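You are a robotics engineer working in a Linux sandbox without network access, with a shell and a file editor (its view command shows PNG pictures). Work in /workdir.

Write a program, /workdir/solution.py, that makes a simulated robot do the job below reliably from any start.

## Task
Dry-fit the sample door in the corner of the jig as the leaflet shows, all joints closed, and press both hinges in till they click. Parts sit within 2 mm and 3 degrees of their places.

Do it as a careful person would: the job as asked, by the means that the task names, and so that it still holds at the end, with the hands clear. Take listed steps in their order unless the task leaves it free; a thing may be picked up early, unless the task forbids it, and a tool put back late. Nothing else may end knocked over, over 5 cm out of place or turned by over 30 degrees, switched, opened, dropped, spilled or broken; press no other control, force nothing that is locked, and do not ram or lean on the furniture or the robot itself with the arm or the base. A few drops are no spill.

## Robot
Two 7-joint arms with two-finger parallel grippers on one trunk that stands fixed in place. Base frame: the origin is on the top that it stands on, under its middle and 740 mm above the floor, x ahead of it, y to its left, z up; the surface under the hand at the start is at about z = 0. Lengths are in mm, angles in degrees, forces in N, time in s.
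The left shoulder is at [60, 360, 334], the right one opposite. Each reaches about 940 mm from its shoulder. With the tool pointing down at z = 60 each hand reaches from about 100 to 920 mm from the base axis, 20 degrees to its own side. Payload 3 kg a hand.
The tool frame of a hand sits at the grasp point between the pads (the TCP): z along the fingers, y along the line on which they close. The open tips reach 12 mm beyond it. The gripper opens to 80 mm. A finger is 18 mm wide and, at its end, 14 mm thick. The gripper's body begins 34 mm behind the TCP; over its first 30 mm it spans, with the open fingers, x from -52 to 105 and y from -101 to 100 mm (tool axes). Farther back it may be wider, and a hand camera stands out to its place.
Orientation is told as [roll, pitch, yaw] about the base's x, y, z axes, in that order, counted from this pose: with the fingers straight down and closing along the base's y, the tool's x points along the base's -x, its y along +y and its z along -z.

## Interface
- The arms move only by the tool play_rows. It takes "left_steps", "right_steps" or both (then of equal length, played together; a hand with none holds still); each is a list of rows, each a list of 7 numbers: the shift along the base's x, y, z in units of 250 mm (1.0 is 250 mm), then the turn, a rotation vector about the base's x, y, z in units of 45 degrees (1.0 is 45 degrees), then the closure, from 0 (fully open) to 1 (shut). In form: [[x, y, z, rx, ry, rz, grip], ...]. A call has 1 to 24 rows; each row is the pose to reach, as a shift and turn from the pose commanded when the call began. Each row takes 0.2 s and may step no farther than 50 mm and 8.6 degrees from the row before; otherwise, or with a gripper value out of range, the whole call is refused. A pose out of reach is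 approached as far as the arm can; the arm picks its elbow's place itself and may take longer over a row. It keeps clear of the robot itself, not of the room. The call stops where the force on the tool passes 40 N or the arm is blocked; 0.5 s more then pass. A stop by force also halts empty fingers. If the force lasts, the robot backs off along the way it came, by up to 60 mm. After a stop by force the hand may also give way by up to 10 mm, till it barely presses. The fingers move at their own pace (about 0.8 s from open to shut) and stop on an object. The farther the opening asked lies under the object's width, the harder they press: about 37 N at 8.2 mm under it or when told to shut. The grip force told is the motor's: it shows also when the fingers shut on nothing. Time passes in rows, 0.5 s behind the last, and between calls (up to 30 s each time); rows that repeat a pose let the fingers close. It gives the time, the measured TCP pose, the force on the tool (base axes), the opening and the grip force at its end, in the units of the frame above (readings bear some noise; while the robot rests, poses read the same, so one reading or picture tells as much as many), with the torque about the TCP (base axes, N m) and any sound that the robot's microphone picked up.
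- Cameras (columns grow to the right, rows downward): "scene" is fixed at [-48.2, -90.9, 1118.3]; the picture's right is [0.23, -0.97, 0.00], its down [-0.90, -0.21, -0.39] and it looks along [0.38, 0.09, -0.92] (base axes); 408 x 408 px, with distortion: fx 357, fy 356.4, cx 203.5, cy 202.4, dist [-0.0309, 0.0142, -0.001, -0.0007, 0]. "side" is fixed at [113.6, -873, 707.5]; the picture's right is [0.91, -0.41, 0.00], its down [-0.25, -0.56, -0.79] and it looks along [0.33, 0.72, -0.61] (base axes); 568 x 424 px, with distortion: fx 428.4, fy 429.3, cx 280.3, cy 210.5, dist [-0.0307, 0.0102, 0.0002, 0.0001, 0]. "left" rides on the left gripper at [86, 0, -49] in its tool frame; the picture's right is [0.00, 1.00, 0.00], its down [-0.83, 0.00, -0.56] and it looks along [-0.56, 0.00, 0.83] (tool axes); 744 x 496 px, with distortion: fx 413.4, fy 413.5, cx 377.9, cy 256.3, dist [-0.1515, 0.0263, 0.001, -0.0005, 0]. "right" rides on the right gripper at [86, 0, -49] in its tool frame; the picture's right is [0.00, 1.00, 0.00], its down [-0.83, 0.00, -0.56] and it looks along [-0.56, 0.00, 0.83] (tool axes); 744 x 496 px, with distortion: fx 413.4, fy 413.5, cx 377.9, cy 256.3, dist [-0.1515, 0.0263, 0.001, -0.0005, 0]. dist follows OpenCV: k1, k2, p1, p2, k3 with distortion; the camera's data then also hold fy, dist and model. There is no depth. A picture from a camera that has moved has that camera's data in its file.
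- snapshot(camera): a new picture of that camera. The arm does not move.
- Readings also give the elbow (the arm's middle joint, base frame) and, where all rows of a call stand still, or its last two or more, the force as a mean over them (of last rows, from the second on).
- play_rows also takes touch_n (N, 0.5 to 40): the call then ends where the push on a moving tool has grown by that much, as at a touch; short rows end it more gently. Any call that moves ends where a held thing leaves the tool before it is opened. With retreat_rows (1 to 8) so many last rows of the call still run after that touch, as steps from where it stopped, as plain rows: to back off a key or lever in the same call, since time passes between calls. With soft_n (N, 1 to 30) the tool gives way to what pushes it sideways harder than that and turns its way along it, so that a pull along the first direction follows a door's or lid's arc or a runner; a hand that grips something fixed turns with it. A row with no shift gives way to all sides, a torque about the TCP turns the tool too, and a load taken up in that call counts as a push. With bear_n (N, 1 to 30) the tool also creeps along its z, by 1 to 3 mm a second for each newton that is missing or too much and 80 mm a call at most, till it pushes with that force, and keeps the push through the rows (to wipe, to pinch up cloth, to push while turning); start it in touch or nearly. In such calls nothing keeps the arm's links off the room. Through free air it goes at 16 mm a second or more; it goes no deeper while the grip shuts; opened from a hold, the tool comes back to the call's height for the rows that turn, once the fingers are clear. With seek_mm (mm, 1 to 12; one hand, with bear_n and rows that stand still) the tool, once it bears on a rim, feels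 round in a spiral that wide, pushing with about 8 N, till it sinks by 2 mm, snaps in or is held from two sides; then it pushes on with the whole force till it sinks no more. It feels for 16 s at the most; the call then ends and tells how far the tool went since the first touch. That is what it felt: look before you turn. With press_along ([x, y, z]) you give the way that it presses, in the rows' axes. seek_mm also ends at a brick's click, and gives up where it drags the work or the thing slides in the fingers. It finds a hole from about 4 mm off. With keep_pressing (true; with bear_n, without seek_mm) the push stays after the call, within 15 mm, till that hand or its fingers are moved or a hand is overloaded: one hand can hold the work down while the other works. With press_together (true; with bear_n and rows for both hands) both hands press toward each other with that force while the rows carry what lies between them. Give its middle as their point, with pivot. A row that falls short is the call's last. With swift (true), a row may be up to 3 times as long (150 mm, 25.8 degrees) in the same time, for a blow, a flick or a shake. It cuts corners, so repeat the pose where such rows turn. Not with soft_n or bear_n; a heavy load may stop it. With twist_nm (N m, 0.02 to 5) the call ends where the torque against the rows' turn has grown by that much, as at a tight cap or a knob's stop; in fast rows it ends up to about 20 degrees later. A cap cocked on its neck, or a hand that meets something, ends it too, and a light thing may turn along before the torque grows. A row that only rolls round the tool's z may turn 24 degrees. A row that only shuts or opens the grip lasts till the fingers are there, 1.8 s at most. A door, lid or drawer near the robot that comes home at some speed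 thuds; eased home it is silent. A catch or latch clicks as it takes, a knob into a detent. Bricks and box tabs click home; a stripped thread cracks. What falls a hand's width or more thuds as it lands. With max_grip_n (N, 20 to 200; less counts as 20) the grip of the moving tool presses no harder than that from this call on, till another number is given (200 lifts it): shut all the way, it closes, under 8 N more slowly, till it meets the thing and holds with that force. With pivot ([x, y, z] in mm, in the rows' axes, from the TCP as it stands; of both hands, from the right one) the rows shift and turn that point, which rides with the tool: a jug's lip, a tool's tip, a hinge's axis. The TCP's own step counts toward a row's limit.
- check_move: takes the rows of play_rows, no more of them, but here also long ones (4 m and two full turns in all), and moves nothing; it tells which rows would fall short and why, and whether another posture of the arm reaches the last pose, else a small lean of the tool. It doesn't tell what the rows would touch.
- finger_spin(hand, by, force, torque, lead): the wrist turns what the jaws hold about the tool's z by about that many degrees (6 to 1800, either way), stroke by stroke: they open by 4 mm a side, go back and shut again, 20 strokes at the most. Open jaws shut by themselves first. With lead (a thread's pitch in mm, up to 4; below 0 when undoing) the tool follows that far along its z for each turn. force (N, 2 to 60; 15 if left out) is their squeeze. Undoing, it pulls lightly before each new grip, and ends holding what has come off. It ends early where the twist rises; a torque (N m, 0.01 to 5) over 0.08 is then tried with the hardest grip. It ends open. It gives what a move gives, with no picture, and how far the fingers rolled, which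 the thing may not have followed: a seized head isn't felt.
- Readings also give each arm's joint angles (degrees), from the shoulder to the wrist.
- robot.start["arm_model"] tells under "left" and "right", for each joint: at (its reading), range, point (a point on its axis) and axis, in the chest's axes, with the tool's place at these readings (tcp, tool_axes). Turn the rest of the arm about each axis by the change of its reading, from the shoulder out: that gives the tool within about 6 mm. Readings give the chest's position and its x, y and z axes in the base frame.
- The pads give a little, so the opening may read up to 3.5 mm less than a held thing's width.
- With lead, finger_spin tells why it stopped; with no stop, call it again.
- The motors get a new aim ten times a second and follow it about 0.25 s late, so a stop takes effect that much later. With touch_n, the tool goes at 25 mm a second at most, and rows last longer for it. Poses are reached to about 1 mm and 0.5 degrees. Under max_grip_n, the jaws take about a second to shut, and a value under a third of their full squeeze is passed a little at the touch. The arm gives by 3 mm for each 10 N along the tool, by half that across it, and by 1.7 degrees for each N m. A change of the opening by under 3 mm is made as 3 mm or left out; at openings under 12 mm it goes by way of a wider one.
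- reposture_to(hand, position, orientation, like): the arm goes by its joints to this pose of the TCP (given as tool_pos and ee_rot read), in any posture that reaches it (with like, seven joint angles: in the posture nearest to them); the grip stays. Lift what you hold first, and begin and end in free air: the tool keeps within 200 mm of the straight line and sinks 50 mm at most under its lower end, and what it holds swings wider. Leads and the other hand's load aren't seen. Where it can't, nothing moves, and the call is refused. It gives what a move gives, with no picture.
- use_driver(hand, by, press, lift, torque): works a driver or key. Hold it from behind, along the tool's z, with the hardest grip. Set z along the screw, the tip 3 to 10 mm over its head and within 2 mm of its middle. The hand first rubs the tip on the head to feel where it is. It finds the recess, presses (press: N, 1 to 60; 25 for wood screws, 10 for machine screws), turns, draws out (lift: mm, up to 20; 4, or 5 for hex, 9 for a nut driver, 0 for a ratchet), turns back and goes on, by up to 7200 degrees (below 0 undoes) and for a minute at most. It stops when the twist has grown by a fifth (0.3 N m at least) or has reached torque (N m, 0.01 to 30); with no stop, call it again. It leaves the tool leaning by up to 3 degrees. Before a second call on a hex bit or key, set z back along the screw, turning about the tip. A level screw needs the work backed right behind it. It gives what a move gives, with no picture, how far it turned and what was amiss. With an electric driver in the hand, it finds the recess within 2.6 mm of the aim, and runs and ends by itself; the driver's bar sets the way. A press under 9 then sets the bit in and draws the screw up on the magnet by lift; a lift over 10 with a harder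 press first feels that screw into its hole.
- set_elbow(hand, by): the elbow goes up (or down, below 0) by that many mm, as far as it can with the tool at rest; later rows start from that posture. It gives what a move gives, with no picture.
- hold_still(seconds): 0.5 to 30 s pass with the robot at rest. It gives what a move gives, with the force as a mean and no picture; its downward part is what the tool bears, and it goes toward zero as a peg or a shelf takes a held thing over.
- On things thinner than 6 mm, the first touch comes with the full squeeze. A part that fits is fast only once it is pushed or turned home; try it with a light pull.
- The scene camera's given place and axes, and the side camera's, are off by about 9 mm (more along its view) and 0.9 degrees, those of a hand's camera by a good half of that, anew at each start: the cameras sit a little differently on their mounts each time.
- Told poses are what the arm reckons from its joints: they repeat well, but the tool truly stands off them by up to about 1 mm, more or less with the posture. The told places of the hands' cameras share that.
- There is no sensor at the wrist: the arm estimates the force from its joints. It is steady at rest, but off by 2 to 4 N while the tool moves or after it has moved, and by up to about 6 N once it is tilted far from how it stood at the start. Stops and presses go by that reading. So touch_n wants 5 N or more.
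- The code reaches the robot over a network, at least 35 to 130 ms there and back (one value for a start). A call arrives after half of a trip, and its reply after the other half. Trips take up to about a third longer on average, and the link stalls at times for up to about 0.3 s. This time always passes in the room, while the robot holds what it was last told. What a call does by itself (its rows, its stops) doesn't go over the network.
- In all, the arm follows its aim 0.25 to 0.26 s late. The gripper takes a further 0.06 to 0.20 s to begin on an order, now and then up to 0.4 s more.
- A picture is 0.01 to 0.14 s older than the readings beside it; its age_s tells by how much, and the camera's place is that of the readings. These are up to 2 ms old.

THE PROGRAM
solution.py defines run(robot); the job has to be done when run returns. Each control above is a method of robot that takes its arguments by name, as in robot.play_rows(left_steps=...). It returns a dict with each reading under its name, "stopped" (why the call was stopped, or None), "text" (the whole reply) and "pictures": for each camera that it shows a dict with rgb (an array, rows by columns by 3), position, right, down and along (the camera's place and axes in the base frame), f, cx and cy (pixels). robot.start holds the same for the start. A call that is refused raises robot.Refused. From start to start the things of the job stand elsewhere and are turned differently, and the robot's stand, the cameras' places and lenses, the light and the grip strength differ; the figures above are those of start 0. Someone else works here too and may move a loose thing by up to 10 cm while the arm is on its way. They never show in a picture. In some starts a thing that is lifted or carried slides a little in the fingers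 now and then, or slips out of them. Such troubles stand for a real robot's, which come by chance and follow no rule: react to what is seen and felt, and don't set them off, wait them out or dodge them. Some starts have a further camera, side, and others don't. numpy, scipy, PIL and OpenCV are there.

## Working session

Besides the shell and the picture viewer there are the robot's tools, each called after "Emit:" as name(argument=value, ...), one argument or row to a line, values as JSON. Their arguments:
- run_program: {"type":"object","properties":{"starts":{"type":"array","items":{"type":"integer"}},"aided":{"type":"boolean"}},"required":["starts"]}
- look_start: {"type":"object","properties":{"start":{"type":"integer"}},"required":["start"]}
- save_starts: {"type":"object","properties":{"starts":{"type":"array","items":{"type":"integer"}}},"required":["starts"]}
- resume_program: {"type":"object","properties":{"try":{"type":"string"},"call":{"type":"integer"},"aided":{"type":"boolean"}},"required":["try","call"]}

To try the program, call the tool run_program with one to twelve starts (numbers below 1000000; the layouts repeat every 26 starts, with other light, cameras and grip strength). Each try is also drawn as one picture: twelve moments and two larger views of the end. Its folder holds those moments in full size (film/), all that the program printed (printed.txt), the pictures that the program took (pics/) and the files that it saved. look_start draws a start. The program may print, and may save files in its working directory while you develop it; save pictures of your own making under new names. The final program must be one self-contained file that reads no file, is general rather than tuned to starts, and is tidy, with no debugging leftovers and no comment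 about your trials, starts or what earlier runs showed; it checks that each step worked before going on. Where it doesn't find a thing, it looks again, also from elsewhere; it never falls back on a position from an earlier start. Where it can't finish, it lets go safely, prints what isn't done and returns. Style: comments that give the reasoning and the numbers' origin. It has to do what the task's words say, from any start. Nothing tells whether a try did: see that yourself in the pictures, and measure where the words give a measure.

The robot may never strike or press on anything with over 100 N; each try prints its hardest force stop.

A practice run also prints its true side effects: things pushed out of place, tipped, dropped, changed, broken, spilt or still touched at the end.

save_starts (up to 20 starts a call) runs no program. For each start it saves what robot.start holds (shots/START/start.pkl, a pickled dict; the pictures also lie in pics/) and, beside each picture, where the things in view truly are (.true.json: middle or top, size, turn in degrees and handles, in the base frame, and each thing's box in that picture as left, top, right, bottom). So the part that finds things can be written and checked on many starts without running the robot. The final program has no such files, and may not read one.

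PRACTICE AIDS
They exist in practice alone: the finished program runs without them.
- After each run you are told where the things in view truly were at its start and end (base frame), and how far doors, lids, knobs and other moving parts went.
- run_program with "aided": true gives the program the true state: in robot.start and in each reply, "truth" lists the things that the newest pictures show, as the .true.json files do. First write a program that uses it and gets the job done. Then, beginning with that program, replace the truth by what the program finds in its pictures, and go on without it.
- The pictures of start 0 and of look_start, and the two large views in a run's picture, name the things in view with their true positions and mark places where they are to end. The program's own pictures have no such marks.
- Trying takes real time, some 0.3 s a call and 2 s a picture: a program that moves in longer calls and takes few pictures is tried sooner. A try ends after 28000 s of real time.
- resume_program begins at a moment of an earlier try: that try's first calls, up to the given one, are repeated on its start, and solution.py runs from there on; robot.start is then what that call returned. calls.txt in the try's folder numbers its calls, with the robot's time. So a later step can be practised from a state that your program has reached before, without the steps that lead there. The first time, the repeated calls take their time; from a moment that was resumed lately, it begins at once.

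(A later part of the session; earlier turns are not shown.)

```bash
cd /workdir && sed -n 1,340p dev/p5_job.py
```

```text
# ---------------------------------------------------------------------------------------------
# The job
# ---------------------------------------------------------------------------------------------

HOVER = 75.0                # above a grip: the camera then sees a board's sides and one end
CARRY_FLOOR = DOOR_TOP + 14                 # what is carried stays above this
TOUCH = 9.0                 # N; safely over the 2 to 6 N by which the force reading drifts
HARDEST_PRESS = 32.0        # N; a push fit needs up to 25 N, and the robot stops itself at 40 N
ATTEMPTS = 8                # looks at one part before the whole door is looked at again
PATIENCE = 12               # setbacks on one part before the job is given up
ROUNDS = 70                 # looks at the whole door; eleven do if nothing goes wrong
NEAR, NEAR_ENOUGH = 0.8, 1.4                # mm aimed for and mm accepted, of the 2 mm allowed
SHALLOW = 4.6               # fingers that hold the frame no deeper than this pass over the slats
PANEL_MIDDLE = vec(128.5, 152.5, PANEL_TOP)


class Step:
    """One part of the leaflet's sequence. `place` is its pose in the finished door. It is laid
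    down at the offset `way[0]` from there and slid along the further offsets. An offset below zero
    lies beyond a stop: the arm gives 1.5 mm for 10 N, so the joint is closed with about 10 N."""

    def __init__(self, name, kind, x, y, yaw, way):
        self.name, self.kind, self.way = name, kind, np.array(way, float)
        self.place = Pose.flat(x, y, PANEL_TOP if kind is SLAT else DOOR_TOP, yaw)

    def at(self, offset):
        return self.place.shifted((*offset, 0))

    def error(self, pose):
        """Offset (x, y, z) of a pose from the place, and its turn in degrees."""
        return pose.p - self.place.p, wrap(pose.yaw - self.place.yaw, 180 if self.kind is SLAT else 360)

    def off(self, pose, limit):
        """Whether a pose is off by over `limit` along x and along y. Where a fence or a groove's
        bottom stops the part, a little beyond is the camera's error. A slat that stands a little
        proud is left to the second rail."""
        offset, yaw = self.error(pose)
        stopped = (self.way[-1] < 0) | (self.kind is SLAT)
        off = (offset[:2] > (limit, 2.5 if self.kind is SLAT else limit)) | (offset[:2] < -np.maximum(limit, 2 * stopped))
        off[0] |= abs(yaw) > limit or abs(offset[2]) > 1.5
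        return off

    def in_line(self, pose):
        """Whether a part lies so that it may be caught in a joint. Along its length it may have been
        shoved by a hand's width."""
        offset, yaw = self.error(pose)
        furthest = self.way[0] + 12 + 95 * np.abs(self.place.R[:2, 0])
        return (offset[:2] > -12).all() and (offset[:2] < furthest).all() and abs(wrap(yaw, 180)) < 10

    def under_way(self, pose):
        """Whether a part lies where it can be slid home from. The last slat may have tipped over
        the battens' ends."""
        offset, yaw = self.error(pose)
        return self.in_line(pose) and (offset > (-3, -3, -5)).all() and offset[2] < 2.5 and abs(yaw) < 8


# The door is 257 by 305 mm, with the 40 mm slats centred in it. The grooves are a good millimetre
# deeper than the slats need, so the slats and the second rail are set by measure and not against a
# stop. Slats are laid a finger's thickness apart; the last one must still touch the battens.
STEPS = ([Step("bored stile", BORED_STILE, 28.5, 152.5, 90, [(4.5, 14), (1, 4), (-1.5, -1.5)]),
          Step("first rail", RAIL, 128.5, 28.5, 180, [(23, 12), (14, -0.3), (-1.5, -1.2)])]
         + [Step(f"slat {k + 1}", SLAT, 68.6 + 40.15 * k, 152.4, 90, [(gap, 20), (gap, 0)])
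            for k, gap in enumerate((27, 23, 23, 19.5))]
         + [Step("second rail", RAIL, 128.5, 276.5, 0, [(23, 25), (13, 17), (0.4, 17), (0.4, 0), (-1.2, 0)]),
            Step("plain stile", PLAIN_STILE, 228.5, 152.5, -90, [(29, 12), (16, -0.3), (-2, -1.2)])])


def hover(pose):
    return above(pose, HOVER)


def load_of(thing, grip):
    """Points of a held thing, in tool axes. It may swivel between the pads, so it is taken to reach
    as far as it would with 20 degrees either way; soon after that it meets the hand's body."""
    outline = grip.inverse()(thing.kind.outline)
    return np.vstack([outline @ turn(1, swivel) for swivel in (-20, 20)])


def lifted(pose, load):
    return above(pose, max(40, CARRY_FLOOR + 8 - pose(with_tips(load))[:, 2].min()))


def pinch(x, depth, yaw, pitch):
    """A grip across a board, in the board's frame, with the tips `depth` under its top face."""
    lowest = TIP * math.cos(math.radians(pitch)) + FINGER_WIDTH / 2 * abs(math.sin(math.radians(pitch)))
    return Pose((x, 0, lowest - depth), tool_axes(yaw, pitch))


def tipped(thing):
    return thing.pose.R[2, 2] < math.cos(math.radians(4))


def floor_under(hinge):
    return min(hinge(np.c_[body.outline, np.full(len(body.outline), z)])[:, 2].min()
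               for body in HINGE_BODIES for z in (body.bottom, body.top))


def arm_way(hinge):
    """The heading in which a lying hinge's arm points."""
    return math.degrees(math.atan2(hinge.R[1, 2], hinge.R[0, 2]))


def lying_grip(hinge, along, heading, pitch, lowest):
    """A grip on a lying hinge's arm, `along` mm from the flange, in the hinge's frame. The heading
    counts from the way the arm points; the TCP stays `lowest` above the floor."""
    point = hinge((0, ARM_MIDDLE, along))
    point[2] = max(point[2], floor_under(hinge) + lowest)
    return hinge.inverse() * Pose(point, tool_axes(arm_way(hinge) + heading, pitch))


def tilted_grip(hinge):
    """The hand leans over the arm's tip by 47 degrees: its body then just clears the floor."""
    return lying_grip(hinge, ARM_TOP - 13, 0, 47, 18)


def wing_grip(hinge, side, heading, pitch):
    """A grip on a lying hinge from a dowel's end to the flange's face, clear of the cup. The
    hand's long side then lies along the hinge, which suits one that lies close by the leaflet."""
    point = hinge((28.5 * side, -3, -3.3))
    point[2] = floor_under(hinge) + 15 + abs(pitch) / 12
    return hinge.inverse() * Pose(point, tool_axes(arm_way(hinge) + heading, pitch))


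def upright_grip(heading, pitch):
    """From above. At the heading 90 the camera sees the flange and, past it, the bores."""
    return Pose((0, ARM_MIDDLE, ARM_TOP - 13), tool_axes(heading, pitch))


class Joiner(Shop):
    """Puts the door together. Each part is looked at, the action that its state calls for is
    done, and it is looked at again, until it lies in its place."""

    def __init__(self, robot):
        super().__init__(robot)
        self.held = None                    # the thing in the busy hand, and the grip on it
        self.closed = False                 # whether the last look showed every joint closed

    @property
    def boards(self):
        return [thing for thing in self.fitted if thing.kind is not HINGE]

    # -- gripping -----------------------------------------------------------------------------

    def finger_room(self, thing, tool, width):
        """How far each finger may open beyond `width` and still be as far off the neighbours;
        0 if it would come down on one."""
        for spare in (4, 3, 2.2, 1.6):
            points = tool([(x, side * (width / 2 + y), TIP) for side in (1, -1) for x in (-9, 0, 9)
                           for y in np.linspace(2, FINGER_THICK + 2 * spare, 4)])
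            if all(body.distance(points).min() > 0 for body in self.others(thing) + JIG_BODIES):
                return spare
        return 0

    def grip_option(self, thing, grip, width, penalty, goal, askew=0):
        """An option for `choose`: gripping a thing across `width` and bringing it to the pose
        `goal`. Jaws that come `askew` turn the thing to themselves as they shut."""
        tool = Pose(thing.pose(grip.p), turn(2, askew) @ thing.pose.R @ grip.R)
        span = width
        if thing.kind is HINGE:
            span = 16 + (width + 24 * abs(math.sin(math.radians(askew)))) / math.cos(math.radians(askew))
        spare = self.finger_room(thing, tool, span)
        return (penalty + (4 - spare) ** 2, [[hover(pose), pose] for pose in (tool, goal * grip)],
                thing.pose.inverse() * tool, grip, width, span + 2 * max(spare, 1.5))

    def close_on(self, arm, thing, grip, width, opening):
        """Take a last look from just above a thing, come down to a grip with the jaws at `opening`,
        shut them and check the width held. The tips feel their way from above its top."""
        arm.set_gap(FULL_GAP)
        if not self.measure(thing, [self.snap(arm)], partly=True):
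            raise Trouble(f"the {thing.kind.name} is not where it was")
        tool = thing.pose * grip
        arm.closure = 1 - opening / FULL_GAP
        top = max(DOOR_TOP, thing.pose(thing.kind.corners)[:, 2].max())
        arm.go(above(tool, max(20, top + 5 + TIP - tool.p[2])), settle=1)
        if arm.move(tool, 10, touch_n=TOUCH):
            raise Trouble("the fingers met something on their way down")
        arm.set_gap(0)
        if not width - 6 < arm.gap < width + 2:
            raise Trouble("the grip missed")

    def take(self, thing, options):
        """Grip a thing in the best of some ways. The posture is chosen with the way to its goal in
        mind. Returns the arm, the grip and where the hand is to bring it."""
        def way_on(arm, option):
            _, ((over, tool), (_, put)), _, grip, _, _ = option
            load = load_of(thing, grip)
            start, end = max(over, lifted(tool, load), key=lambda pose: pose.p[2]), lifted(put, load)
            return arm.glide(start, end, arm.choices([start, tool]), arm.choices([end, put]), CARRY_FLOOR, load)

        arm, option = self.choose(options, further=lambda arm, option: way_on(arm, option)[0])
        _, (poses, (_, put)), approach, grip, width, opening = option
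        _, chain = way_on(arm, option)
        self.use(arm)
        arm.travel(poses, like=None if chain is None else chain[0])
        self.close_on(arm, thing, approach, width, opening)
        return arm, grip, put

    def carry(self, arm, thing, grip, put):
        """Lift what the hand grips and bring it over `put`: gliding low if the arm can, so that it
        does not fall far if it slips, and else by any free way."""
        load, self.held = load_of(thing, grip), (thing, grip)
        arm.go(lifted(arm.aim, load), 12)
        poses = [lifted(put, load), put, hover(put)]
        _, chain = arm.glide(arm.aim, poses[0], (np.zeros(1), arm.joints[None]), arm.choices(poses), CARRY_FLOOR, load)
        if chain is None or not arm.follow(chain[1:], CARRY_FLOOR - 4, load):
            arm.travel(poses, CARRY_FLOOR, load)
        if arm.gap < 5:
            raise Trouble(f"the {thing.kind.name} has slipped out")

    def set_down(self, arm, put, press):
        """Lower what is held till it lies. It may have slid down in the fingers by some mm."""
        arm.go(above(put, 20), 12)
        if not arm.move(above(put, 6), 4, touch_n=TOUCH):
            arm.move(above(put, -press), 1.5, touch_n=TOUCH)
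        if arm.pose.p[2] > put.p[2] + 8:
            raise Trouble("something is in the way where a part is to be set down")

    def let_go(self, arm, spare):
        self.held = None
        arm.set_gap(min(FULL_GAP, arm.gap + 1 + 2 * spare))
        arm.go(above(arm.aim, 12), 12)
        arm.go(above(arm.aim, HOVER - 12), 35)

    def recover(self):
        """After a setback: put down what is still held, right where it is, and rise clear."""
        self.setbacks += 1
        arm = self.busy
        if self.held:
            thing, grip = self.held
            if arm.gap > 5 and arm.force[2] < TOUCH:
                lowest = (arm.pose * grip.inverse())(thing.kind.corners)[:, 2].min()
                arm.move(above(arm.aim, -lowest - 3), 3, touch_n=TOUCH)
            thing.pose, self.held = arm.pose * grip.inverse(), None
        if arm.closure > 0.99 and arm.gap > 2:
            arm.set_gap(min(FULL_GAP, arm.gap + 6))
        arm.move(above(arm.aim, max(5, LOOK_FLOOR + TIP + 5 - arm.aim.p[2])), 20)

    # -- boards -------------------------------------------------------------------------------

    def draw_out(self, arm, thing, step):
        """If the gripped part lies in or near its place, open its joints the way they close."""
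        offset = step.error(thing.pose)[0][:2]
        if step.in_line(thing.pose):
            for stop in step.way[::-1]:
                arm.move(arm.aim.shifted((*np.maximum(0, stop - offset), 0)), 3, touch_n=20)
                offset = np.maximum(offset, stop)

    def drag_cost(self, thing, shift):
        """How poor a shift along the table is as a way to make a board easy to grip. It should meet
        nothing, and end with room at its sides, well inside the table and away from the shoulders."""
        kind, frame = thing.kind, self.arms[0].frame
        rim, goal = thing.pose(kind.shape.points - UP * kind.thick / 3), thing.pose.shifted(shift)
        swept = np.vstack([rim + shift * share for share in np.linspace(0.1, 1, 10)])
        cost = np.linalg.norm(shift) / 50 + 10 * (not self.finger_room(thing, goal * pinch(0, 5, 0, 0), kind.width + 10))
        for body in self.others(thing) + JIG_BODIES:
            if body.distance(swept).min() < min(0, body.distance(rim).min()) - 1:
                cost += 8 if body in self.loose else 30
        before, during = (self.room.distance(frame(points), True).min() for points in (rim, swept))
        cost += 30 * (during < min(10, before)) + np.abs(goal.p[:2] - np.clip(goal.p[:2], *WELL_INSIDE)).sum() / 30
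        return cost + sum(max(0, 260 - np.linalg.norm((frame(goal.p) - arm.shoulder)[:2])) for arm in self.arms) / 10

    def drag(self, thing):
        """Where there is no room to grip a board, the shut fingers bear on its top with some 15 N
        and slide it out. The stroke is brisk: on a slow one they creep over the paint."""
        shifts = [turn(2, way)[:, 0] * far for way in range(0, 360, 30) for far in (30, 60, 100, 150)]
        shifts = sorted(((self.drag_cost(thing, shift), shift) for shift in shifts), key=lambda pair: pair[0])[:16]
        options = []
        for x, heading, pitch in itertools.product((0, -0.2, 0.2, -0.4, 0.4), range(0, 360, 30), (0, 20, 40, 55)):
            start = thing.pose * pinch(x * thing.kind.length, 0, heading, pitch)
            if any(np.isfinite(arm.cost([start])) for arm in self.arms):
                options += [(cost + abs(x) * 12 + pitch / 15,
                             [[above(start, 30), start, start.shifted(shift), above(start.shifted(shift), 30)]])
                            for cost, shift in shifts]
        arm, (_, (poses,)) = self.choose(options)
        _, start, end, _ = poses
        self.use(arm)
        arm.travel(poses)
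        arm.closure = 1.0
        arm.go(above(start, 12), settle=3)
        if not arm.move(above(start, -12), 1.5, touch_n=TOUCH):
            raise Trouble(f"the {thing.kind.name} is not under the fingers")
        arm.move(above(arm.aim, -4), 2)
        arm.move(arm.aim.shifted(end.p - start.p), 20)
        thing.pose = thing.pose.shifted((arm.pose.p - start.p) * (1, 1, 0))
        arm.go(above(arm.aim, 34), 20)

    def board_options(self, thing, step, goals):
        """Grips on a board for which the fingers have room, with the poses `goals` to bring it to.
        The frame's parts are held by their top 8 mm, so that the fingers clear fence and battens.
        A board that is held off its middle tends to swivel, but one right under a shoulder is
        reached only near an end."""
        kind, options = thing.kind, []
        for goal, x, yaw, pitch in itertools.product(goals, (0, -15, 15, -30, 30, -45, 45, -60, 60, -80, 80),
                                                     (0, 180), (0, 12, -10, 18, 24, 34, -20)):
            if kind is not SLAT:
                depth = SHALLOW if step.in_line(thing.pose) else 8
            elif x * goal.R[1, 0] > 70:     # here and near the middle, the fingers miss rest and battens
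                x, depth = math.copysign(87, x), 8.5
            else:
                depth = 8.5 if abs(x) <= 15 else 5
            spot = thing.pose((x, 0, 0))
            grip = pinch(x, min(depth, spot[2] - JIG_TOP * on_jig(spot) - 1), yaw, pitch)
            if abs(x) < kind.length / 2 - 10 and self.finger_room(thing, thing.pose * grip, kind.width):
                penalty = abs(pitch) / 5 + min(abs(x) / 12, 4) + abs(x) / 60 + 3 * (depth < 8)
                options.append(self.grip_option(thing, grip, kind.width, penalty, goal))
        return options

    def move_board(self, thing, step, goal, flips):
        """Carry a board to a pose, either way round if it `flips`, and set it down without letting go."""
        goals = [goal * Pose.flat(0, 0, 0, 180 * k) for k in range(1 + flips)]
        try:
            arm, grip, put = self.take(thing, self.board_options(thing, step, goals))
        except OutOfReach:
            self.drag(thing)
            raise Trouble(f"the {thing.kind.name} had to be dragged out first") from None
        self.draw_out(arm, thing, step)
        self.loosen(thing)
        self.carry(arm, thing, grip, put)
        self.set_down(arm, put, 0.5)
        return arm, grip

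    def lay(self, thing, step):
        """Bring a board to the jig. A slat goes on into the rail's groove before it is let go, since
        the last one would tip off the battens' ends."""
        arm, grip = self.move_board(thing, step, step.at(step.way[0]), step.kind is SLAT)
        if step.kind is SLAT:
            arm.move(arm.aim.shifted((*(step.way[1] - step.way[0]), 0)), 3, touch_n=TOUCH)
        laid = arm.pose * grip.inverse()
        thing.pose = Pose.flat(*laid.p[:2], step.place.p[2], laid.yaw)
        self.let_go(arm, 1.5 if step.kind is SLAT else 2.2)

    def take_out(self, thing, step):
        """Undo a step: draw the part out the way it went in, and put it back where it was found."""
        arm, grip = self.move_board(thing, step, thing.home, True)
        thing.pose = Pose.flat(*thing.home.p, (arm.pose * grip.inverse()).yaw)
        self.let_go(arm, 2.2)

    def slide(self, thing, step, trim):
        """Slide a part of the frame home. If it is out by more than a little, a joint may have jammed,
```

```bash
cd /workdir && sed -n 341,660p dev/p5_job.py; cat dev/dbg.py; cat dev/sum.sh
```

```text
        so it is drawn open first."""
        options = [self.grip_option(thing, pinch(x, SHALLOW, yaw, pitch), thing.kind.width,
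                                    abs(pitch) / 3 + (x / 15) ** 2, step.place)
                   for x, yaw, pitch in itertools.product((0, -20, 20, -45, 45), (0, 180), (0, 12, 24))]
        arm, (_, (poses, _), _, grip, width, opening) = self.choose(options)
        self.use(arm)
        arm.travel(poses)
        self.close_on(arm, thing, grip, width, opening)
        offset = step.error(thing.pose)[0][:2]
        for stop in step.way[-2:0:-1] if offset.max() > 2.5 else ():
            if (offset < stop - 1).any():
                offset = np.maximum(offset, stop)
                arm.move(step.at(offset) * grip, 3, touch_n=20)
        for stop in step.way[1:-1]:
            if (offset > stop + 1).any():
                offset = np.minimum(offset, stop)
                arm.move(step.at(offset + trim) * grip, 4, touch_n=20)
        arm.move(step.at(step.way[-1] + trim) * grip, 3, settle=2, touch_n=20)
        thing.pose = step.at(np.maximum(0, (arm.pose * grip.inverse()).p - step.place.p)[:2])
        self.let_go(arm, 2.2)

    def push(self, thing, step, axis, trim):
        """Push a slat or stile toward the back fence (axis 0) or the side fence (axis 1) with the
        fingers' edges. Along its side they are spread, which squares it. At a slat's end they are
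        shut, and keep 7 mm off its middle: the first slat lies partly under the stile's lip."""
        offset, yaw = step.error(thing.pose)
        back = np.eye(3)[axis]
        half = (thing.kind.width, thing.kind.length)[axis] / 2 + FINGER_WIDTH / 2
        end = step.place.p + back * (half + trim[axis]) + ((offset[0] + 7) * axis, 0, 0)
        end[2] = TIP + (JIG_TOP + 2.5 if tipped(thing) else BATTEN_TOP - 1.5)
        run = back * (max(0, offset[axis]) + 6 + 0.8 * abs(yaw))
        options = []
        for heading in (180 + 90 * axis, 90 * axis):
            tool = Pose(end, tool_axes(heading))
            options.append((float(heading < 180), [[hover(tool.shifted(run)), tool.shifted(run), tool, hover(tool)]]))
        arm, (_, (poses,)) = self.choose(options)
        _, start, tool, _ = poses
        self.use(arm)
        arm.travel(poses)
        arm.closure = 1 - (50, 0)[axis] / FULL_GAP
        arm.go(above(start, 22), settle=2)
        if arm.move(start, 10, touch_n=TOUCH):
            raise Trouble("the fingers met something on their way down")
        arm.move(tool, 3, settle=1, touch_n=15)
        offset[axis] = max(0, (arm.pose.p - end) @ back)
        thing.pose = step.at(offset[:2])
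        arm.go(arm.aim.shifted(back * 4))
        arm.go(hover(arm.aim), 35)

    def fit_board(self, thing, step):
        trim, aimed, nudges = np.zeros(2), np.zeros(2, bool), 0
        for _ in range(ATTEMPTS):
            self.observe(thing)
            offset = step.error(thing.pose)[0][:2]
            off = step.off(thing.pose, NEAR if nudges < 3 else NEAR_ENOUGH)
            if not off.any():
                return
            if (aimed & (offset > 2.5)).any():
                thing.groove_known &= step.kind in (BORED_STILE, SLAT)
                raise Trouble(f"the {step.name} has jammed")
            # What is left after a slide or push is the arm's own error; the next one allows for it.
            trim -= 0.7 * offset * (aimed & off & (offset > -2.5))
            aimed[:] = False
            if not step.under_way(thing.pose):
                self.lay(thing, step)
                continue
            if step.kind is SLAT:
                axis = int(offset[1] > 2.5 and not (tipped(thing) and offset[0] > 2.5))
                self.push(thing, step, axis, trim)
                aimed[axis] = True
            else:
                self.slide(thing, step, trim)
                aimed[:] = True
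            nudges += 1
        raise Trouble(f"the {step.name} could not be fitted")

    # -- keeping the door together ------------------------------------------------------------

    def loosen(self, thing):
        if thing in self.fitted:
            self.fitted.remove(thing)
            self.loose.append(thing)

    def locate(self, thing, step, view, covers):
        """Whether a picture of the door shows a fitted part in its place, or else shoved along its
        joints; its pose is then kept. Only the edges that no other part touches can be judged. An
        inner slat is not tried sideways, since its beads look like edges."""
        askew = itertools.product((0, 9), (0, 9, -9))
        if step.kind is SLAT:
            outermost = not any(later.kind is SLAT for later in self.boards[STEPS.index(step) + 1:])
            askew = [(x, 0) for x in (0, 9, 18, 27) if outermost or x == 0]
        best, most = None, 1.5
        for (x, yaw), y in itertools.product(askew, range(0, 100, 9)):
            fit = Fit(step.kind.shape, step.at((x, y)) * Pose.flat(0, 0, 0, yaw), [view], (5, 5, 0, 0, 0, 2), covers)
            if step.error(fit.pose)[0].min() < -3:
                continue
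            if x == y == yaw == 0 and all(fit.shares > 0.35):
                best = fit
                break
            if fit.hits.sum() - 0.6 * fit.shown.sum() > most:
                best, most = fit, fit.hits.sum() - 0.6 * fit.shown.sum()
        if best:
            thing.pose = best.pose
        return bool(best)

    def review(self):
        """Look at the door so far. If a part has been knocked out of it, those that came later are
        taken out too, so that the work can go on from there in the leaflet's order."""
        begun, boards = [], self.boards
        if self.target:
            self.observe(self.target)
            begun = [(self.target.pose, self.target.kind.body)]
            if self.target.kind is not HINGE and on_jig(self.target.pose.p):
                boards.append(self.target)
        view = self.look_down(DOOR_CORNERS, 300)
        self.anchor(view, self.target)
        for k, (thing, step) in enumerate(zip(self.boards, STEPS)):
            if not self.locate(thing, step, view, self.covers(thing) + begun):
                self.search(thing)
            if not step.under_way(thing.pose):
                for later in list(zip(boards, STEPS))[:k:-1]:
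                    self.take_out(*later)
                self.loosen(thing)
                self.target = thing
                return

    def open_joint(self, limit):
        """The part to bear on if a joint has opened by over `limit`, as (thing, step, axis), or None.
        Toward the back fence, the outermost stile or slat drives all the others before it. Gaps of
        up to 4 mm in an unfinished frame are closed by the steps to come; a finished one holds its
        slats and the rails' ends."""
        parts = list(zip(self.boards, STEPS))
        finished = len(parts) == len(STEPS)
        parts = [(thing, step) for thing, step in parts if not (finished and step.kind is SLAT)]
        for thing, step in parts:
            if step.off(thing.pose, limit if finished else 4)[1]:
                return thing, step, 1
        parts = [(thing, step) for thing, step in parts if step.kind is not RAIL]
        if any(step.off(thing.pose, limit if finished else 4)[0] for thing, step in parts):
            return *parts[-1], 0
        return None

    def close_up(self, thing, step, axis):
        if step.kind in (BORED_STILE, SLAT):        # hinges or neighbours leave no room for a grip
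            self.push(thing, step, axis, np.minimum(step.way[-1], 0))
        else:
            self.slide(thing, step, np.zeros(2))

    # -- hinges -------------------------------------------------------------------------------

    def staging_options(self, thing):
        hinge, options = thing.pose, []
        self.mark_hinges()
        if hinge.R[2, 2] > 0.9:
            place = Pose(PANEL_MIDDLE + UP * CUP_DEPTH, turn(2, 90))
            return [self.grip_option(thing, upright_grip(heading, pitch), ARM_WIDTH, abs(pitch) / 10, place)
                    for heading, pitch in itertools.product(range(0, 360, 90), (0, 15, -15, 30))]
        # With its arm toward the first hinge, the second has to lie further off for the next grip.
        for way, off in ((90, 0), (-90, 28 * (len(self.fitted) > len(STEPS)))):
            place = Pose(PANEL_MIDDLE + (off, -0.6 * way, hinge.p[2] - floor_under(hinge)),
                         turn(2, way - arm_way(hinge)) @ hinge.R)
            tilted = place * tilted_grip(place)
            later = min(15, *(arm.cost([hover(tilted), tilted]) for arm in self.arms))
            for heading, askew, pitch in itertools.product((0, 180), (0, -15, 15, -30, 30, -42, 42), (0, 20, -10, 35, 47)):
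                grip = lying_grip(hinge, 44 + abs(askew) / 6, heading, pitch, 15 + abs(pitch) / 14)
                options.append(self.grip_option(thing, grip, ARM_WIDTH, later + abs(askew) / 6 + abs(pitch) / 10,
                                                place, askew))
            for side, heading, pitch in itertools.product((1, -1), (90, 270), (0, 20)):
                options.append(self.grip_option(thing, wing_grip(hinge, side, heading, pitch), 15,
                                                later + 4 + pitch / 5, place))
        return options

    def stage(self, thing):
        """Bring a hinge from wherever it is to the middle of the door's panel. There is room there
        for the next grip, which there may not be beside the leaflet."""
        arm, grip, put = self.take(thing, self.staging_options(thing))
        self.carry(arm, thing, grip, put)
        self.set_down(arm, put, 1.5)
        thing.pose = put * grip.inverse()
        self.let_go(arm, 12)

    def stand_up(self, thing):
        """Turn a staged hinge upright and stand it on a rail. The hand ends leaning the other
        way by 60 degrees, camera down, so the camera has to hang beyond the door's edge."""
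        side, options = np.sign(thing.pose.R[2, 1]), []
        for x, (y, yaw), askew in itertools.product((150, 110), ((280, 0), (25, 180)), (0, -25, 25)):
            stand = Pose.flat(x, y, DOOR_TOP + CUP_DEPTH, yaw + askew + 90 - 90 * side)
            options.append(self.grip_option(thing, tilted_grip(thing.pose), ARM_WIDTH, abs(askew) / 12, stand))
        arm, grip, put = self.take(thing, options)
        self.carry(arm, thing, grip, put)
        self.set_down(arm, put, 1)
        thing.pose = put * grip.inverse()
        self.let_go(arm, 14)

    def line_up(self, arm, grip, seat):
        """Where the hand has to be for the held hinge to sit in its bores, from one picture that
        shows both. The hinge may have slid or swivelled between the pads."""
        view = self.snap(arm)
        guesses = [arm.pose * Pose((x, 0, z), np.eye(3)) * grip.inverse() for z in (0, 5, 10) for x in (0, -3, 3)]
        held = best_fit(HINGE_SHAPE, guesses, [view], (5, 1, 5, 0.5, 3, 0.5), reaches=(14, 8, 5, 3), axes=arm.pose.R)
        bores = Fit(BORES, seat, [view], (3, 3, 0, 0, 0, 1), [(held.pose, body) for body in HINGE_BODIES])
        if held.share < 0.58 or bores.share < 0.7:
            raise Trouble("the hinge and its bores are not clearly seen")
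        return bores.pose * held.pose.inverse() * arm.pose

    def insert(self, arm, put):
        """Lower a hinge into its bores. They are 0.7 mm wider than it is, so where it meets their
        rim it is tried that far to each side; feeling round under load would drag the door."""
        for aside in ((0, 0), (0.7, 0), (-0.7, 0), (0, 0.7), (0, -0.7)):
            over = put.shifted((*aside, CUP_DEPTH + 2.5))
            arm.go(over, 6, settle=1)
            arm.go(over.shifted((over.p - arm.pose.p) * (1, 1, 0)), settle=1)
            arm.move(above(arm.aim, -CUP_DEPTH), 1.5, touch_n=TOUCH)
            if arm.pose.p[2] < put.p[2] + 6:
                return
        raise Trouble("the hinge does not enter its bores")

    def press_in(self, thing, seat):
        """Take an upright hinge from above, put it into its bores unless it is there already, and
        bear on it about 4 N harder at a time. True once it has clicked."""
        options = [self.grip_option(thing, upright_grip(90, pitch), ARM_WIDTH, abs(pitch) / 2, seat)
                   for pitch in (0, -10, 10, 20)]
        arm, grip, put = self.take(thing, options)
        arm.clicked = False
        if np.linalg.norm(thing.pose.p - seat.p) > 6:
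            self.carry(arm, thing, grip, put)
            arm.go(above(put, 28), 12)
            self.insert(arm, self.line_up(arm, grip, seat))
        thing.pose = seat
        for _ in range(20):
            if arm.clicked or arm.force[2] > HARDEST_PRESS or arm.move(above(arm.aim, -2), settle=1):
                break
        arm.move(arm.pose, 3, settle=1)     # unwinds the arm, which would else flick the door
        self.let_go(arm, 8)
        return arm.clicked

    def fit_hinge(self, thing, seat):
        for _ in range(ATTEMPTS):
            self.observe(thing)
            hinge = thing.pose
            try:
                if hinge.R[2, 2] > 0.9:
                    if self.press_in(thing, seat):
                        return
                elif abs(hinge.R[1, 2]) > 0.85 and (np.abs(hinge((0, 0, 55)) - PANEL_MIDDLE)[:2] < (36, 25)).all():
                    self.stand_up(thing)
                else:
                    self.stage(thing)
            except OutOfReach:
                self.setbacks += 1
                self.stage(thing)
        raise Trouble("a hinge could not be pressed in")

    # -- the whole ----------------------------------------------------------------------------

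    def next_loose(self, kind):
        """The next part of a kind. Boards are taken from the far side, so that those close to a
        shoulder have room round them in their turn; hinges from the side away from the leaflet."""
        for height in (380, 300, 440, None):
            things = [thing for thing in self.loose if thing.kind is kind]
            if things:
                return min(things, key=lambda thing: -thing.pose((0, 0, 30))[1] if kind is HINGE else thing.pose.p[0])
            if height:
                self.survey(height)
        raise Trouble(f"no {kind.name} is to be seen")

    def fit_next(self):
        count = len(self.boards)
        thing = self.target = self.target or self.next_loose(STEPS[count].kind if count < len(STEPS) else HINGE)
        if thing.kind is HINGE:
            self.fit_hinge(thing, self.boards[0].pose * SEATS[len(self.fitted) - count])
        else:
            self.fit_board(thing, STEPS[count])
        self.loose.remove(thing)
        self.fitted.append(thing)
        self.target, self.setbacks = None, 0

    def build(self):
        """Look at the door and do the first thing that it lacks, until it lacks nothing. A gap
        that will not close is given up by and by, so that it does not hold up the hinges."""
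        self.get_ready()
        closings = 0
        for _ in range(ROUNDS):
            try:
                if self.fitted:
                    self.review()
                joint = self.open_joint(min(1 + 0.15 * closings, 1.8))
                if joint and closings < 7:
                    closings += 1
                    self.close_up(*joint)
                elif len(self.fitted) < sum(NEEDED.values()):
                    self.fit_next()
                    closings = 0
                else:
                    self.closed = not joint
                    return
            except Trouble:
                if self.setbacks >= PATIENCE:
                    raise
                self.recover()

    def stand_back(self):
        """Put down whatever is held, and take the hand away from the work."""
        if self.busy:
            self.recover()
            self.park(self.busy)


def run(robot):
    joiner = Joiner(robot)
    for part in (joiner.build, joiner.stand_back):
        try:
            part()
        except Trouble as trouble:
            print(f"Stopped: {trouble}.")
    boards = len(joiner.boards)
    to_do = [step.name for step in STEPS[boards:]] + ["first hinge", "second hinge"][len(joiner.fitted) - boards:]
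    to_do += [] if joiner.closed else ["a last look that shows all joints closed"]
    print("Not done: " + ", ".join(to_do) if to_do else "The door is closed and both hinges have clicked in.")

import pickle, time
np.set_printoptions(suppress=True,precision=1,linewidth=170)
CNT=[0]
_print=print;_log=open('log.txt','w')
def print(*a):
    _print(*a,file=_log,flush=True)
    if str(a[0]).startswith(('Not done','The door is','Stopped')): _print(*a)
def T(a): return 't%.0f'%a.reply['time']
def P(p): return '%s y%.1f t%.1f'%(p.p.round(1),p.yaw,math.degrees(math.acos(min(1,p.R[2,2]))))
def show(a,tag=''):
    o=a.reply;n=a.name
    print(' ',tag,n[0],T(a),'aim',a.aim.p.round(1),'d',(a.pose.p-a.aim.p).round(1),'F',a.force.round(1),'gap',a.gap,'J',a.joints.round().astype(int).tolist(),(o['stopped'] or '')[:75],'')
def wrapm(cls,name,after):
    old=getattr(cls,name)
    def new(self,*a,**k):
        r=old(self,*a,**k);after(self,r,*a,**k);return r
    setattr(cls,name,new)
def _snap(self,arm):
    pic=self.robot.snapshot(camera=arm.name)['pictures'][arm.name];v=View(pic,arm);CNT[0]+=1;v.n=CNT[0]
    pickle.dump(dict(pic=pic,name=arm.name,frame=(arm.frame.p,arm.frame.R),mount=arm.mount.copy(),pose=(arm.pose.p,arm.pose.R),gap=arm.gap,
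      things=[(t.kind.name,t.pose.p,t.pose.R,t in self.fitted) for t in self.loose+self.fitted]),open('v%03d.pkl'%v.n,'wb'))
    return v
Shop.snap=_snap
def _fit(self,r,shape,pose,views,*a,**k):
    import sys
    who=sys._getframe(2).f_code.co_name
    if who in('sightings','best_fit','locate') or who=='anchor' and self.shown.sum()==0 or who=='calibrate' and len(views)<7 or who=='anchor' and (self.share>.6 or self.shown.sum()<20) or who=='measure' and self.share>(.62 if shape.kind==ANY else .85) and self.worst>.5 or who=='review' and self.hits.sum()>=.8*self.shown.sum(): return
    print('  fit',who,[getattr(v,'n',0) for v in views],P(self.pose),'moved',(self.pose.p-pose.p).round(1),'s%.2f w%.2f k%.2f'%(self.share,self.worst,self.slack),views[0].mount.round(2).tolist() if k.get('mount') is not None else '')
wrapm(Fit,'__init__',_fit)
_bf=best_fit
def best_fit(shape,guesses,views,*a,**k):
    import sys
    f=_bf(shape,guesses,views,*a,**k);who=sys._getframe(1).f_code.co_name
    if who=='line_up' or who=='measure' and not(f.share>(.66 if shape.kind==ANY else .85) and f.worst>.5 and np.linalg.norm(f.pose.p-guesses[0].p)<4):
        print('  best',who,[getattr(v,'n',0) for v in views],P(f.pose),'moved',(f.pose.p-guesses[0].p).round(1),'s%.2f w%.2f k%.2f'%(f.share,f.worst,f.slack))
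    return f
def _gl(self,r,*a):
    import sys
    if sys._getframe(2).f_code.co_name=='carry' and not r[0]<6: print('  glide cost %.1f'%r[0])
wrapm(Arm,'glide',_gl)
_rp=Arm.reposture
def _rp2(self,q):
    try: _rp(self,q)
    except self.robot.Refused as e:
        print('  REFUSED',self.name[0],self.joints.round().astype(int).tolist(),q.round().astype(int).tolist(),'own %.0f room %.0f'%tuple(c[0] for c in self.clearances(q[None])),str(e)[:260]);raise
    if np.abs(self.joints-q).max()>15: print('  OTHER POSTURE',self.name[0],q.round().astype(int).tolist(),self.joints.round().astype(int).tolist())
Arm.reposture=_rp2
_T=Trouble.__init__
def _tr(self,*a):
    _T(self,*a);print('  TROUBLE',*a)
Trouble.__init__=_tr
def _mv(self,r,goal,*a,**k):
    if r or np.abs(self.force).max()>12: show(self,'move')
    if r and 'as much as was asked' not in r: print('   TEXT',r,'|',' / '.join(l for l in self.reply['text'].split('\n') if not l.startswith(('left_','right_','chest','time'))))
wrapm(Arm,'move',_mv)
wrapm(Arm,'set_gap',lambda self,r,gap,**k:show(self,'gap%g'%gap) if gap==0 and 1<self.gap<30 else None)
wrapm(Shop,'survey',lambda self,r,*a:[print(' found',t.kind.name,P(t.pose)) for t in self.loose])
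wrapm(Shop,'find_groove',lambda self,r,t:print(' groove',t.kind.name,P(t.pose),t.groove_known))
def _obs(self,r,t):
    k=len(self.boards)
    if t.kind is HINGE: print(T(self.busy),'hinge',P(t.pose))
    else:
        o,y=STEPS[k].error(t.pose);print(T(self.busy),STEPS[k].name,'offset',o.round(2).tolist(),'yaw %.2f'%y,P(t.pose)[-5:])
wrapm(Shop,'observe',_obs)
wrapm(Joiner,'review',lambda self,r:print(T(self.busy),'REVIEW',' '.join('(%.1f %.1f %.1f)'%(*s.error(t.pose)[0][:2],s.error(t.pose)[1]) for t,s in zip(self.boards,STEPS))))
wrapm(Shop,'shows_groove',lambda self,r,t,side:r is None and print('  side not seen',side))
wrapm(Joiner,'insert',lambda self,r,arm,put:show(arm,'inserted %s'%(arm.pose.p-put.p).round(1)))
wrapm(Joiner,'line_up',lambda self,r,arm,grip,seat:print('  lineup',(r.p-seat(grip.p)).round(1),P(r)))
wrapm(Arm,'read',lambda self,r,reply:reply.get('heard') and print('  HEARD',reply['heard'],T(self),self.force.round(1)))
for _n in ('lay','slide','push','stage','stand_up','press_in','search','take_out','drag'):
    def _w(old,n):
        def new(self,*a,**k):
            print(' >',n,*[x for x in a[2:] if not isinstance(x,Pose)]);return old(self,*a,**k)
        return new
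    setattr(Joiner,_n,_w(getattr(Joiner,_n),_n))
wrapm(Joiner,'drag',lambda self,r,t:show(self.busy,'dragged to '+P(t.pose)))
#!/bin/bash
# usage: sum.sh RUN : one block per start with its setbacks
for d in /workdir/runs/$(printf %03d $1)_*; do echo "== $(basename $d) $(tail -1 $d/log.txt | cut -c1-60) | acts: $(grep '^ >' $d/log.txt | awk '{print $2}' | sort | uniq -c | awk '{printf "%s %s ",$2,$1}')"; grep -n "TROUBLE" $d/log.txt | cut -c1-110 | head -${2:-8}; grep REVIEW $d/log.txt | tail -1; done
```

```bash
cd /workdir; sleep 560; for i in $(seq 0 25); do [ -s /tmp/d$i ] && [ /tmp/d$i -nt solution.py ] && cut -c1-420 /tmp/d$i; done
```

```text
0 [500. 110.] OK t796 cpu80 mov:r2 g1 sli:r3 mov:l2 g4 sli:l1 mov:r1 g1 pus:r0 mov:r6 g4 pus:r0 mov:l7 g2 pus:l0 mov:l17 g5 pus:l0 mov:l16 ginf(h184 t46 o69) sli:l0 mov:l6 g4(h182 t1 o0) sli:l1 sta:r5 g1 sta:r2 g5 pre:r1 g2 sta:r10 g7 sta:r4 g5 pre:r1 g2
1 [500. 160.] OK t834 cpu88 mov:r5 g2 sli:r3 mov:l2 g1 sli:r1 mov:r6 g3 pus:r0 mov:l5 g2 pus:l1 mov:l7 g3 pus:l0 mov:l10 g5 pus:l0 mov:l10 g4 sli:l1 mov:r4 g3 sli:r2 sta:r4 g2 sta:r4 g4 pre:l1 g1 sta:r2 g6 sta:r6 g5 pre:l1 g1
2 [500. 160.] OK t817 cpu75 mov:r1 g1 sli:r1 mov:l3 g2 sli:r1 mov:r1 g1 pus:r0 mov:r6 g4 pus:r0 mov:l3 g2 pus:l0 mov:l8 g3 pus:l0 mov:l12 g5(h170 t1 o31) sli:l1 mov:r4 g4 sli:r2 sta:r5 g2 sta:r4 g4 pre:l1 g1 sta:r9 g3(h165 t0 o7) sta:r6 g4 pre:l1 g1
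3 [500. 260.] OK t823 cpu100 cal:l14 mov:l8 g4 sli:l3 mov:l7 g1 sli:r1 mov:r5 g2 pus:r1 mov:l1 g1 pus:l2 mov:l4 g1 pus:r0 mov:l8 g4 pus:r0 mov:l9 g6 sli:l1 mov:l12 g23(h152 t3 o0) sli:r1 sta:r1 g1 sta:l2 g5 pre:l2 g2 sta:r5 ginf(h570 t0 o98) sta:l2 g5 pre:l1 g2
4 [500. 260.] OK t831 cpu88 cal:l14 mov:l8 g4 sli:l1 mov:l7 g1 sli:r1 mov:r1 g1 pus:r1 mov:l1 g1 pus:l2 mov:l7 g1 pus:r0 mov:l11 g4 pus:r0 mov:l19 g7 sli:l1 mov:l13 g8 sli:r1 sta:r5 g1 sta:l2 g5 pre:l2 g2 sta:r3 g2 sta:l2 g5 pre:l1 g2
5 [500. 160.] OK t820 cpu85 mov:r2 g2 sli:r3 mov:l3 g1 sli:r1 mov:r1 g1 pus:r0 mov:r6 g3 pus:r0 mov:l5 g2 pus:l1 mov:l8 g3 pus:l0 mov:l12 g4 sli:l1 mov:l7 g6 sli:l1 sta:r1 g2 sta:l4 g4 pre:r1 g1 sta:r11 g5 sta:r6 g4 pre:l1 g1
6 [500. 260.] OK t831 cpu91 cal:l14 mov:l7 g1 sli:l1 mov:l7 g4(h150 t9 o0) sli:r1 mov:r1 g1 pus:r1 mov:l1 g1 pus:l2 mov:l1 g1 pus:r1 mov:l7 g3 pus:r0 mov:l7 g5(h101 t3 o55) sli:l1 mov:l15 ginf(h408 t40 o20) sli:r1 sta:r1 g2 sta:l2 g5 pre:l2 g2 sta:r3 g3 sta:l2 g5 pre:l1 g2
7 [500. 260.] OK t826 cpu90 cal:l14 mov:r3 g2 sli:l1 mov:l7 g1 sli:r1 mov:l3 g1 pus:l0 mov:l1 g1 pus:l2 mov:l6 g3 pus:r0 mov:l13 g4 pus:r0 mov:l10 g5(h170 t1 o32) sli:l1 mov:l10 g7 sli:r1 sta:r1 g1 sta:l2 g5 pre:l2 g2 sta:r2 g2 sta:l2 g5 pre:l1 g2
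8 [500. 260.] OK t793 cpu85 cal:l14 mov:l8 g2 sli:l1 mov:l7 g1 sli:r1 mov:r1 g1 pus:r1 mov:l1 g1 pus:l2 mov:l7 g2 pus:r0 mov:r35 ginf(h385 t50 o0) pus:r1 mov:l11 g4 sli:l1 mov:l16 g12 sli:r1 sta:r3 g1 sta:r5 g5 pre:l3 g1 sta:r11 g5(h102 t0 o55) sta:r6 g5 pre:l1 g2
   !! jump left [300.   435.   126.77] ['go', 'carry', 'ca2'] [ -22.   20.   19.  156.  127.   -8. -129.] [ -84.    8.   73.  152.  162.  -26. -173.]
9 [450. 260.] OK t826 cpu68 calibrate:NONE mov:l11 g4(h196 t5 o0) sli:l1 mov:l9 g2 sli:r1 mov:l1 g1 pus:r1 mov:l3 g1 pus:r1 mov:l7 g3 pus:r0 mov:l11 g7 pus:r1 mov:l20 g7 sli:l1 mov:l22 g24 sli:r3 sta:r2 g2 sta:l5 g5 pre:l7 g3 sta:r4 g2 sta:r8 g5 pre:l1 g1
10 [500. 210.] OK t837 cpu90 mov:l3 g2 sli:l1 mov:l8 g6(h172 t0 o13) sli:r1 mov:r8 g2 pus:r1 mov:l2 g2 pus:l0 mov:l8 g3 pus:r0 mov:l8 g5 pus:r0 mov:l25 g6 sli:l1 mov:l16 g18 sli:r1 sta:r5 g1 sta:l2 g5 pre:l1 g2 sta:r10 g2 sta:l3 g5 pre:l1 g2
11 [500. 260.] OK t829 cpu77 cal:l14 mov:l9 g4 sli:l1 mov:l9 g4 sli:r1 mov:r2 g2 pus:r1 mov:l1 g1 pus:l2 mov:l1 g1 pus:r0 mov:l7 g3 pus:r0 mov:l12 g6 sli:l1 mov:l17 g20(h205 t28 o0) sli:r1 sta:r6 g1 sta:l2 g5 pre:l2 g2 sta:r2 g2 sta:l2 g5 pre:l1 g2
```

```bash
cd /workdir; sleep 575; for i in $(seq 12 25); do [ -s /tmp/d$i ] && [ /tmp/d$i -nt solution.py ] && cut -c1-420 /tmp/d$i; done
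```

```text
12 [500. 160.] OK t815 cpu73 mov:r1 g1 sli:r1 mov:l2 g2 sli:r1 mov:r6 g1 pus:r0 mov:l3 g2 pus:l0 mov:l3 g1 pus:l1 mov:l9 g3 pus:l0 mov:l10 g4 sli:l1 mov:r5 g3 sli:r2 sta:r1 g1 sta:l4 g4 pre:r1 g1 sta:r15 g2 sta:r6 g4 pre:l1 g1
13 [500. 260.] OK t806 cpu81 cal:l14 mov:l9 g2 sli:l2 mov:l8 g1 sli:r1 mov:r4 g1 pus:r1 mov:l1 g1 pus:l2 mov:l2 g1 pus:r1 mov:l7 g3 pus:r0 mov:l15 g6 sli:l1 mov:l13 g6 sli:r1 sta:r2 g1 sta:r5 g5 pre:l3 g1 sta:r7 g2 sta:r6 g5 pre:l1 g2
14 [500. 260.] OK t804 cpu67 cal:l14 mov:l9 g2 sli:l1 mov:l6 g3 sli:r1 mov:r6 g2 pus:r1 mov:l1 g1 pus:l2 mov:l1 g1 pus:r0 mov:l7 g3 pus:r0 mov:l30 ginf(h154 t10 o6) sli:l1 mov:l12 g6 sli:r1 sta:r5 g2 sta:r5 g6 pre:l2 g1 sta:r9 g2 sta:r6 g5 pre:l1 g2
15 [450. 210.] OK t834 cpu71 cal:l18 mov:r3 g3 sli:r2 mov:l8 g2 sli:r1 mov:r6 g2 pus:r0 mov:l2 g2 pus:r1 mov:l5 g3 pus:r0 mov:l9 g4 pus:r3 mov:l16 ginf(h134 t33 o108) sli:l1 mov:l21 g12(h166 t2 o0) sli:r10 sta:r5 g1 sta:l3 g5 pre:l4 g4 sta:r3 g2 sta:l2 g5 pre:l2 g2
16 [500. 260.] OK t811 cpu84 cal:l14 mov:l7 g1 sli:l1 mov:l7 g5 sli:r1 mov:r3 g1 pus:r1 mov:l1 g1 pus:l2 mov:l2 g1 pus:r0 mov:l7 g3 pus:r0 mov:l13 g6 sli:l1 mov:l15 g11 sli:r1 sta:r2 g2 sta:r5 g5 pre:l3 g1 sta:r9 g2 sta:r6 g5 pre:l1 g2
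17 [500. 260.] OK t809 cpu94 cal:l14 mov:l10 g7 sli:l2 mov:l7 g2 sli:r1 mov:r5 g1 pus:r1 mov:l1 g1 pus:l2 mov:l2 g1 pus:r0 mov:l8 g3 pus:r0 mov:l10 g5 sli:l1 mov:l10 g6 sli:r1 sta:r2 g2 sta:r5 g5 pre:l3 g1 sta:r15 g3 sta:r6 g5 pre:l1 g2
18 [500. 160.] OK t832 cpu75 mov:r2 g2 sli:r3 mov:l2 g2 sli:r1 mov:r1 g4 pus:r0 mov:l4 g1 pus:l1 mov:l7 g3 pus:l0 mov:l16 g4 pus:l0 mov:l12 g5(h101 t2 o60) sli:l1 mov:r5 g3 sli:r2 sta:r1 g2 sta:l4 g4 pre:r1 g1 sta:r12 g12 sta:r6 g4 pre:l1 g1
19 [500. 160.] OK t836 cpu76 mov:r1 g1 sli:r1 mov:l3 g1(h101 t0 o51) sli:r1 mov:r1 g1 pus:r0 mov:l4 g1 pus:l1 mov:l7 g2 pus:l1 mov:r27 g9 pus:r0 mov:l22 g5 sli:l1 mov:l4 g5 sli:l1 sta:r5 g2 sta:l4 g4 pre:r1 g1 sta:r9 g2 sta:r6 g5 pre:l1 g1
   !! jump left [283.   437.   126.77] ['go', 'carry', 'ca2'] [ -17.   19.   14.  158.  130.   -6. -133.] [ -99.    7.   85.  155.  164.  -25. -177.]
20 [450. 260.] OK t837 cpu61 calibrate:NONE mov:r5 g3 sli:l1 mov:l9 g2 sli:r1 mov:l2 g1 pus:r0 mov:l2 g1 pus:r0 mov:l6 g3 pus:r0 mov:l9 g6 pus:r1 mov:l12 g75(h150 t25 o123) sli:l1 mov:l24 g25 sli:r3 sta:r2 g1 sta:l5 g5 pre:l7 g3 sta:r10 g3 sta:r8 g5 pre:l1 g1
21 [500. 260.] OK t765 cpu71 cal:l14 mov:l9 g3 sli:l1 mov:l7 g1 sli:r1 mov:r7 g2 pus:r1 mov:l1 g1 pus:l2 mov:l7 g3 pus:r0 mov:l10 g4 pus:r0 mov:l7 g5 sli:l1 mov:l16 g21(h179 t5 o0) sli:r1 sta:r1 g3 sta:r5 g4 pre:l2 g2 pre:r0 g1
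22 [500. 260.] OK t807 cpu70 cal:l14 mov:l14 g5(h166 t4 o0) sli:l3 mov:l7 g1 sli:r1 mov:l2 g1 pus:l0 mov:l1 g1 pus:l2 mov:l5 g1 pus:r0 mov:l10 g4 pus:r0 mov:l12 g29(h217 t33 o19) sli:l1 mov:l14 g7 sli:r1 sta:r2 g1 sta:r5 g5 pre:l3 g1 sta:r4 g1 sta:r6 g5 pre:l1 g2
23 [500. 660.] OK t854 cpu87 calibrate:NONE cal:l19 loo:r17 calibrate:NONE calibrate:NONE cal:r14 calibrate:NONE calibrate:NONE calibrate:NONE <the right camera could not be calibrated> loo:r17 calibrate:NONE calibrate:NONE cal:r14 calibrate:NONE calibrate:NONE calibrate:NONE <the right camera could not be calibrated> loo:r17 calibrate:NONE calibrate:NONE cal:r14 calibrate:NONE calibrate:NONE calibrate:NONE <the righ
24 [500. 160.] OK t825 cpu82 mov:r2 g1 sli:r2 mov:l2 g3(h153 t0 o9) sli:r1 mov:r1 g1 pus:r0 mov:r8 g2 pus:r0 mov:l5 g2 pus:l1 mov:l9 g3 pus:l0 mov:l12 g5 sli:l1 mov:r4 g3 sli:r2 sta:r4 g2 sta:l4 g4 pre:r1 g1 sta:r12 g7 sta:r6 g4 pre:l1 g1
25 [500. 310.] FAIL the bored stile is not under the fingers t266 cpu34 calibrate:NONE move_board:NONE dra:l2 <the bored stile is not under the fingers> move_board:NONE dra:l2 <the bored stile is not under the fingers> move_board:NONE dra:l2 <the bored stile is not under the fingers> move_board:NONE dra:l2 <the bored stile is not under the fingers> move_board:NONE dra:l3 <the bored stile is not under the fingers> mov
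```

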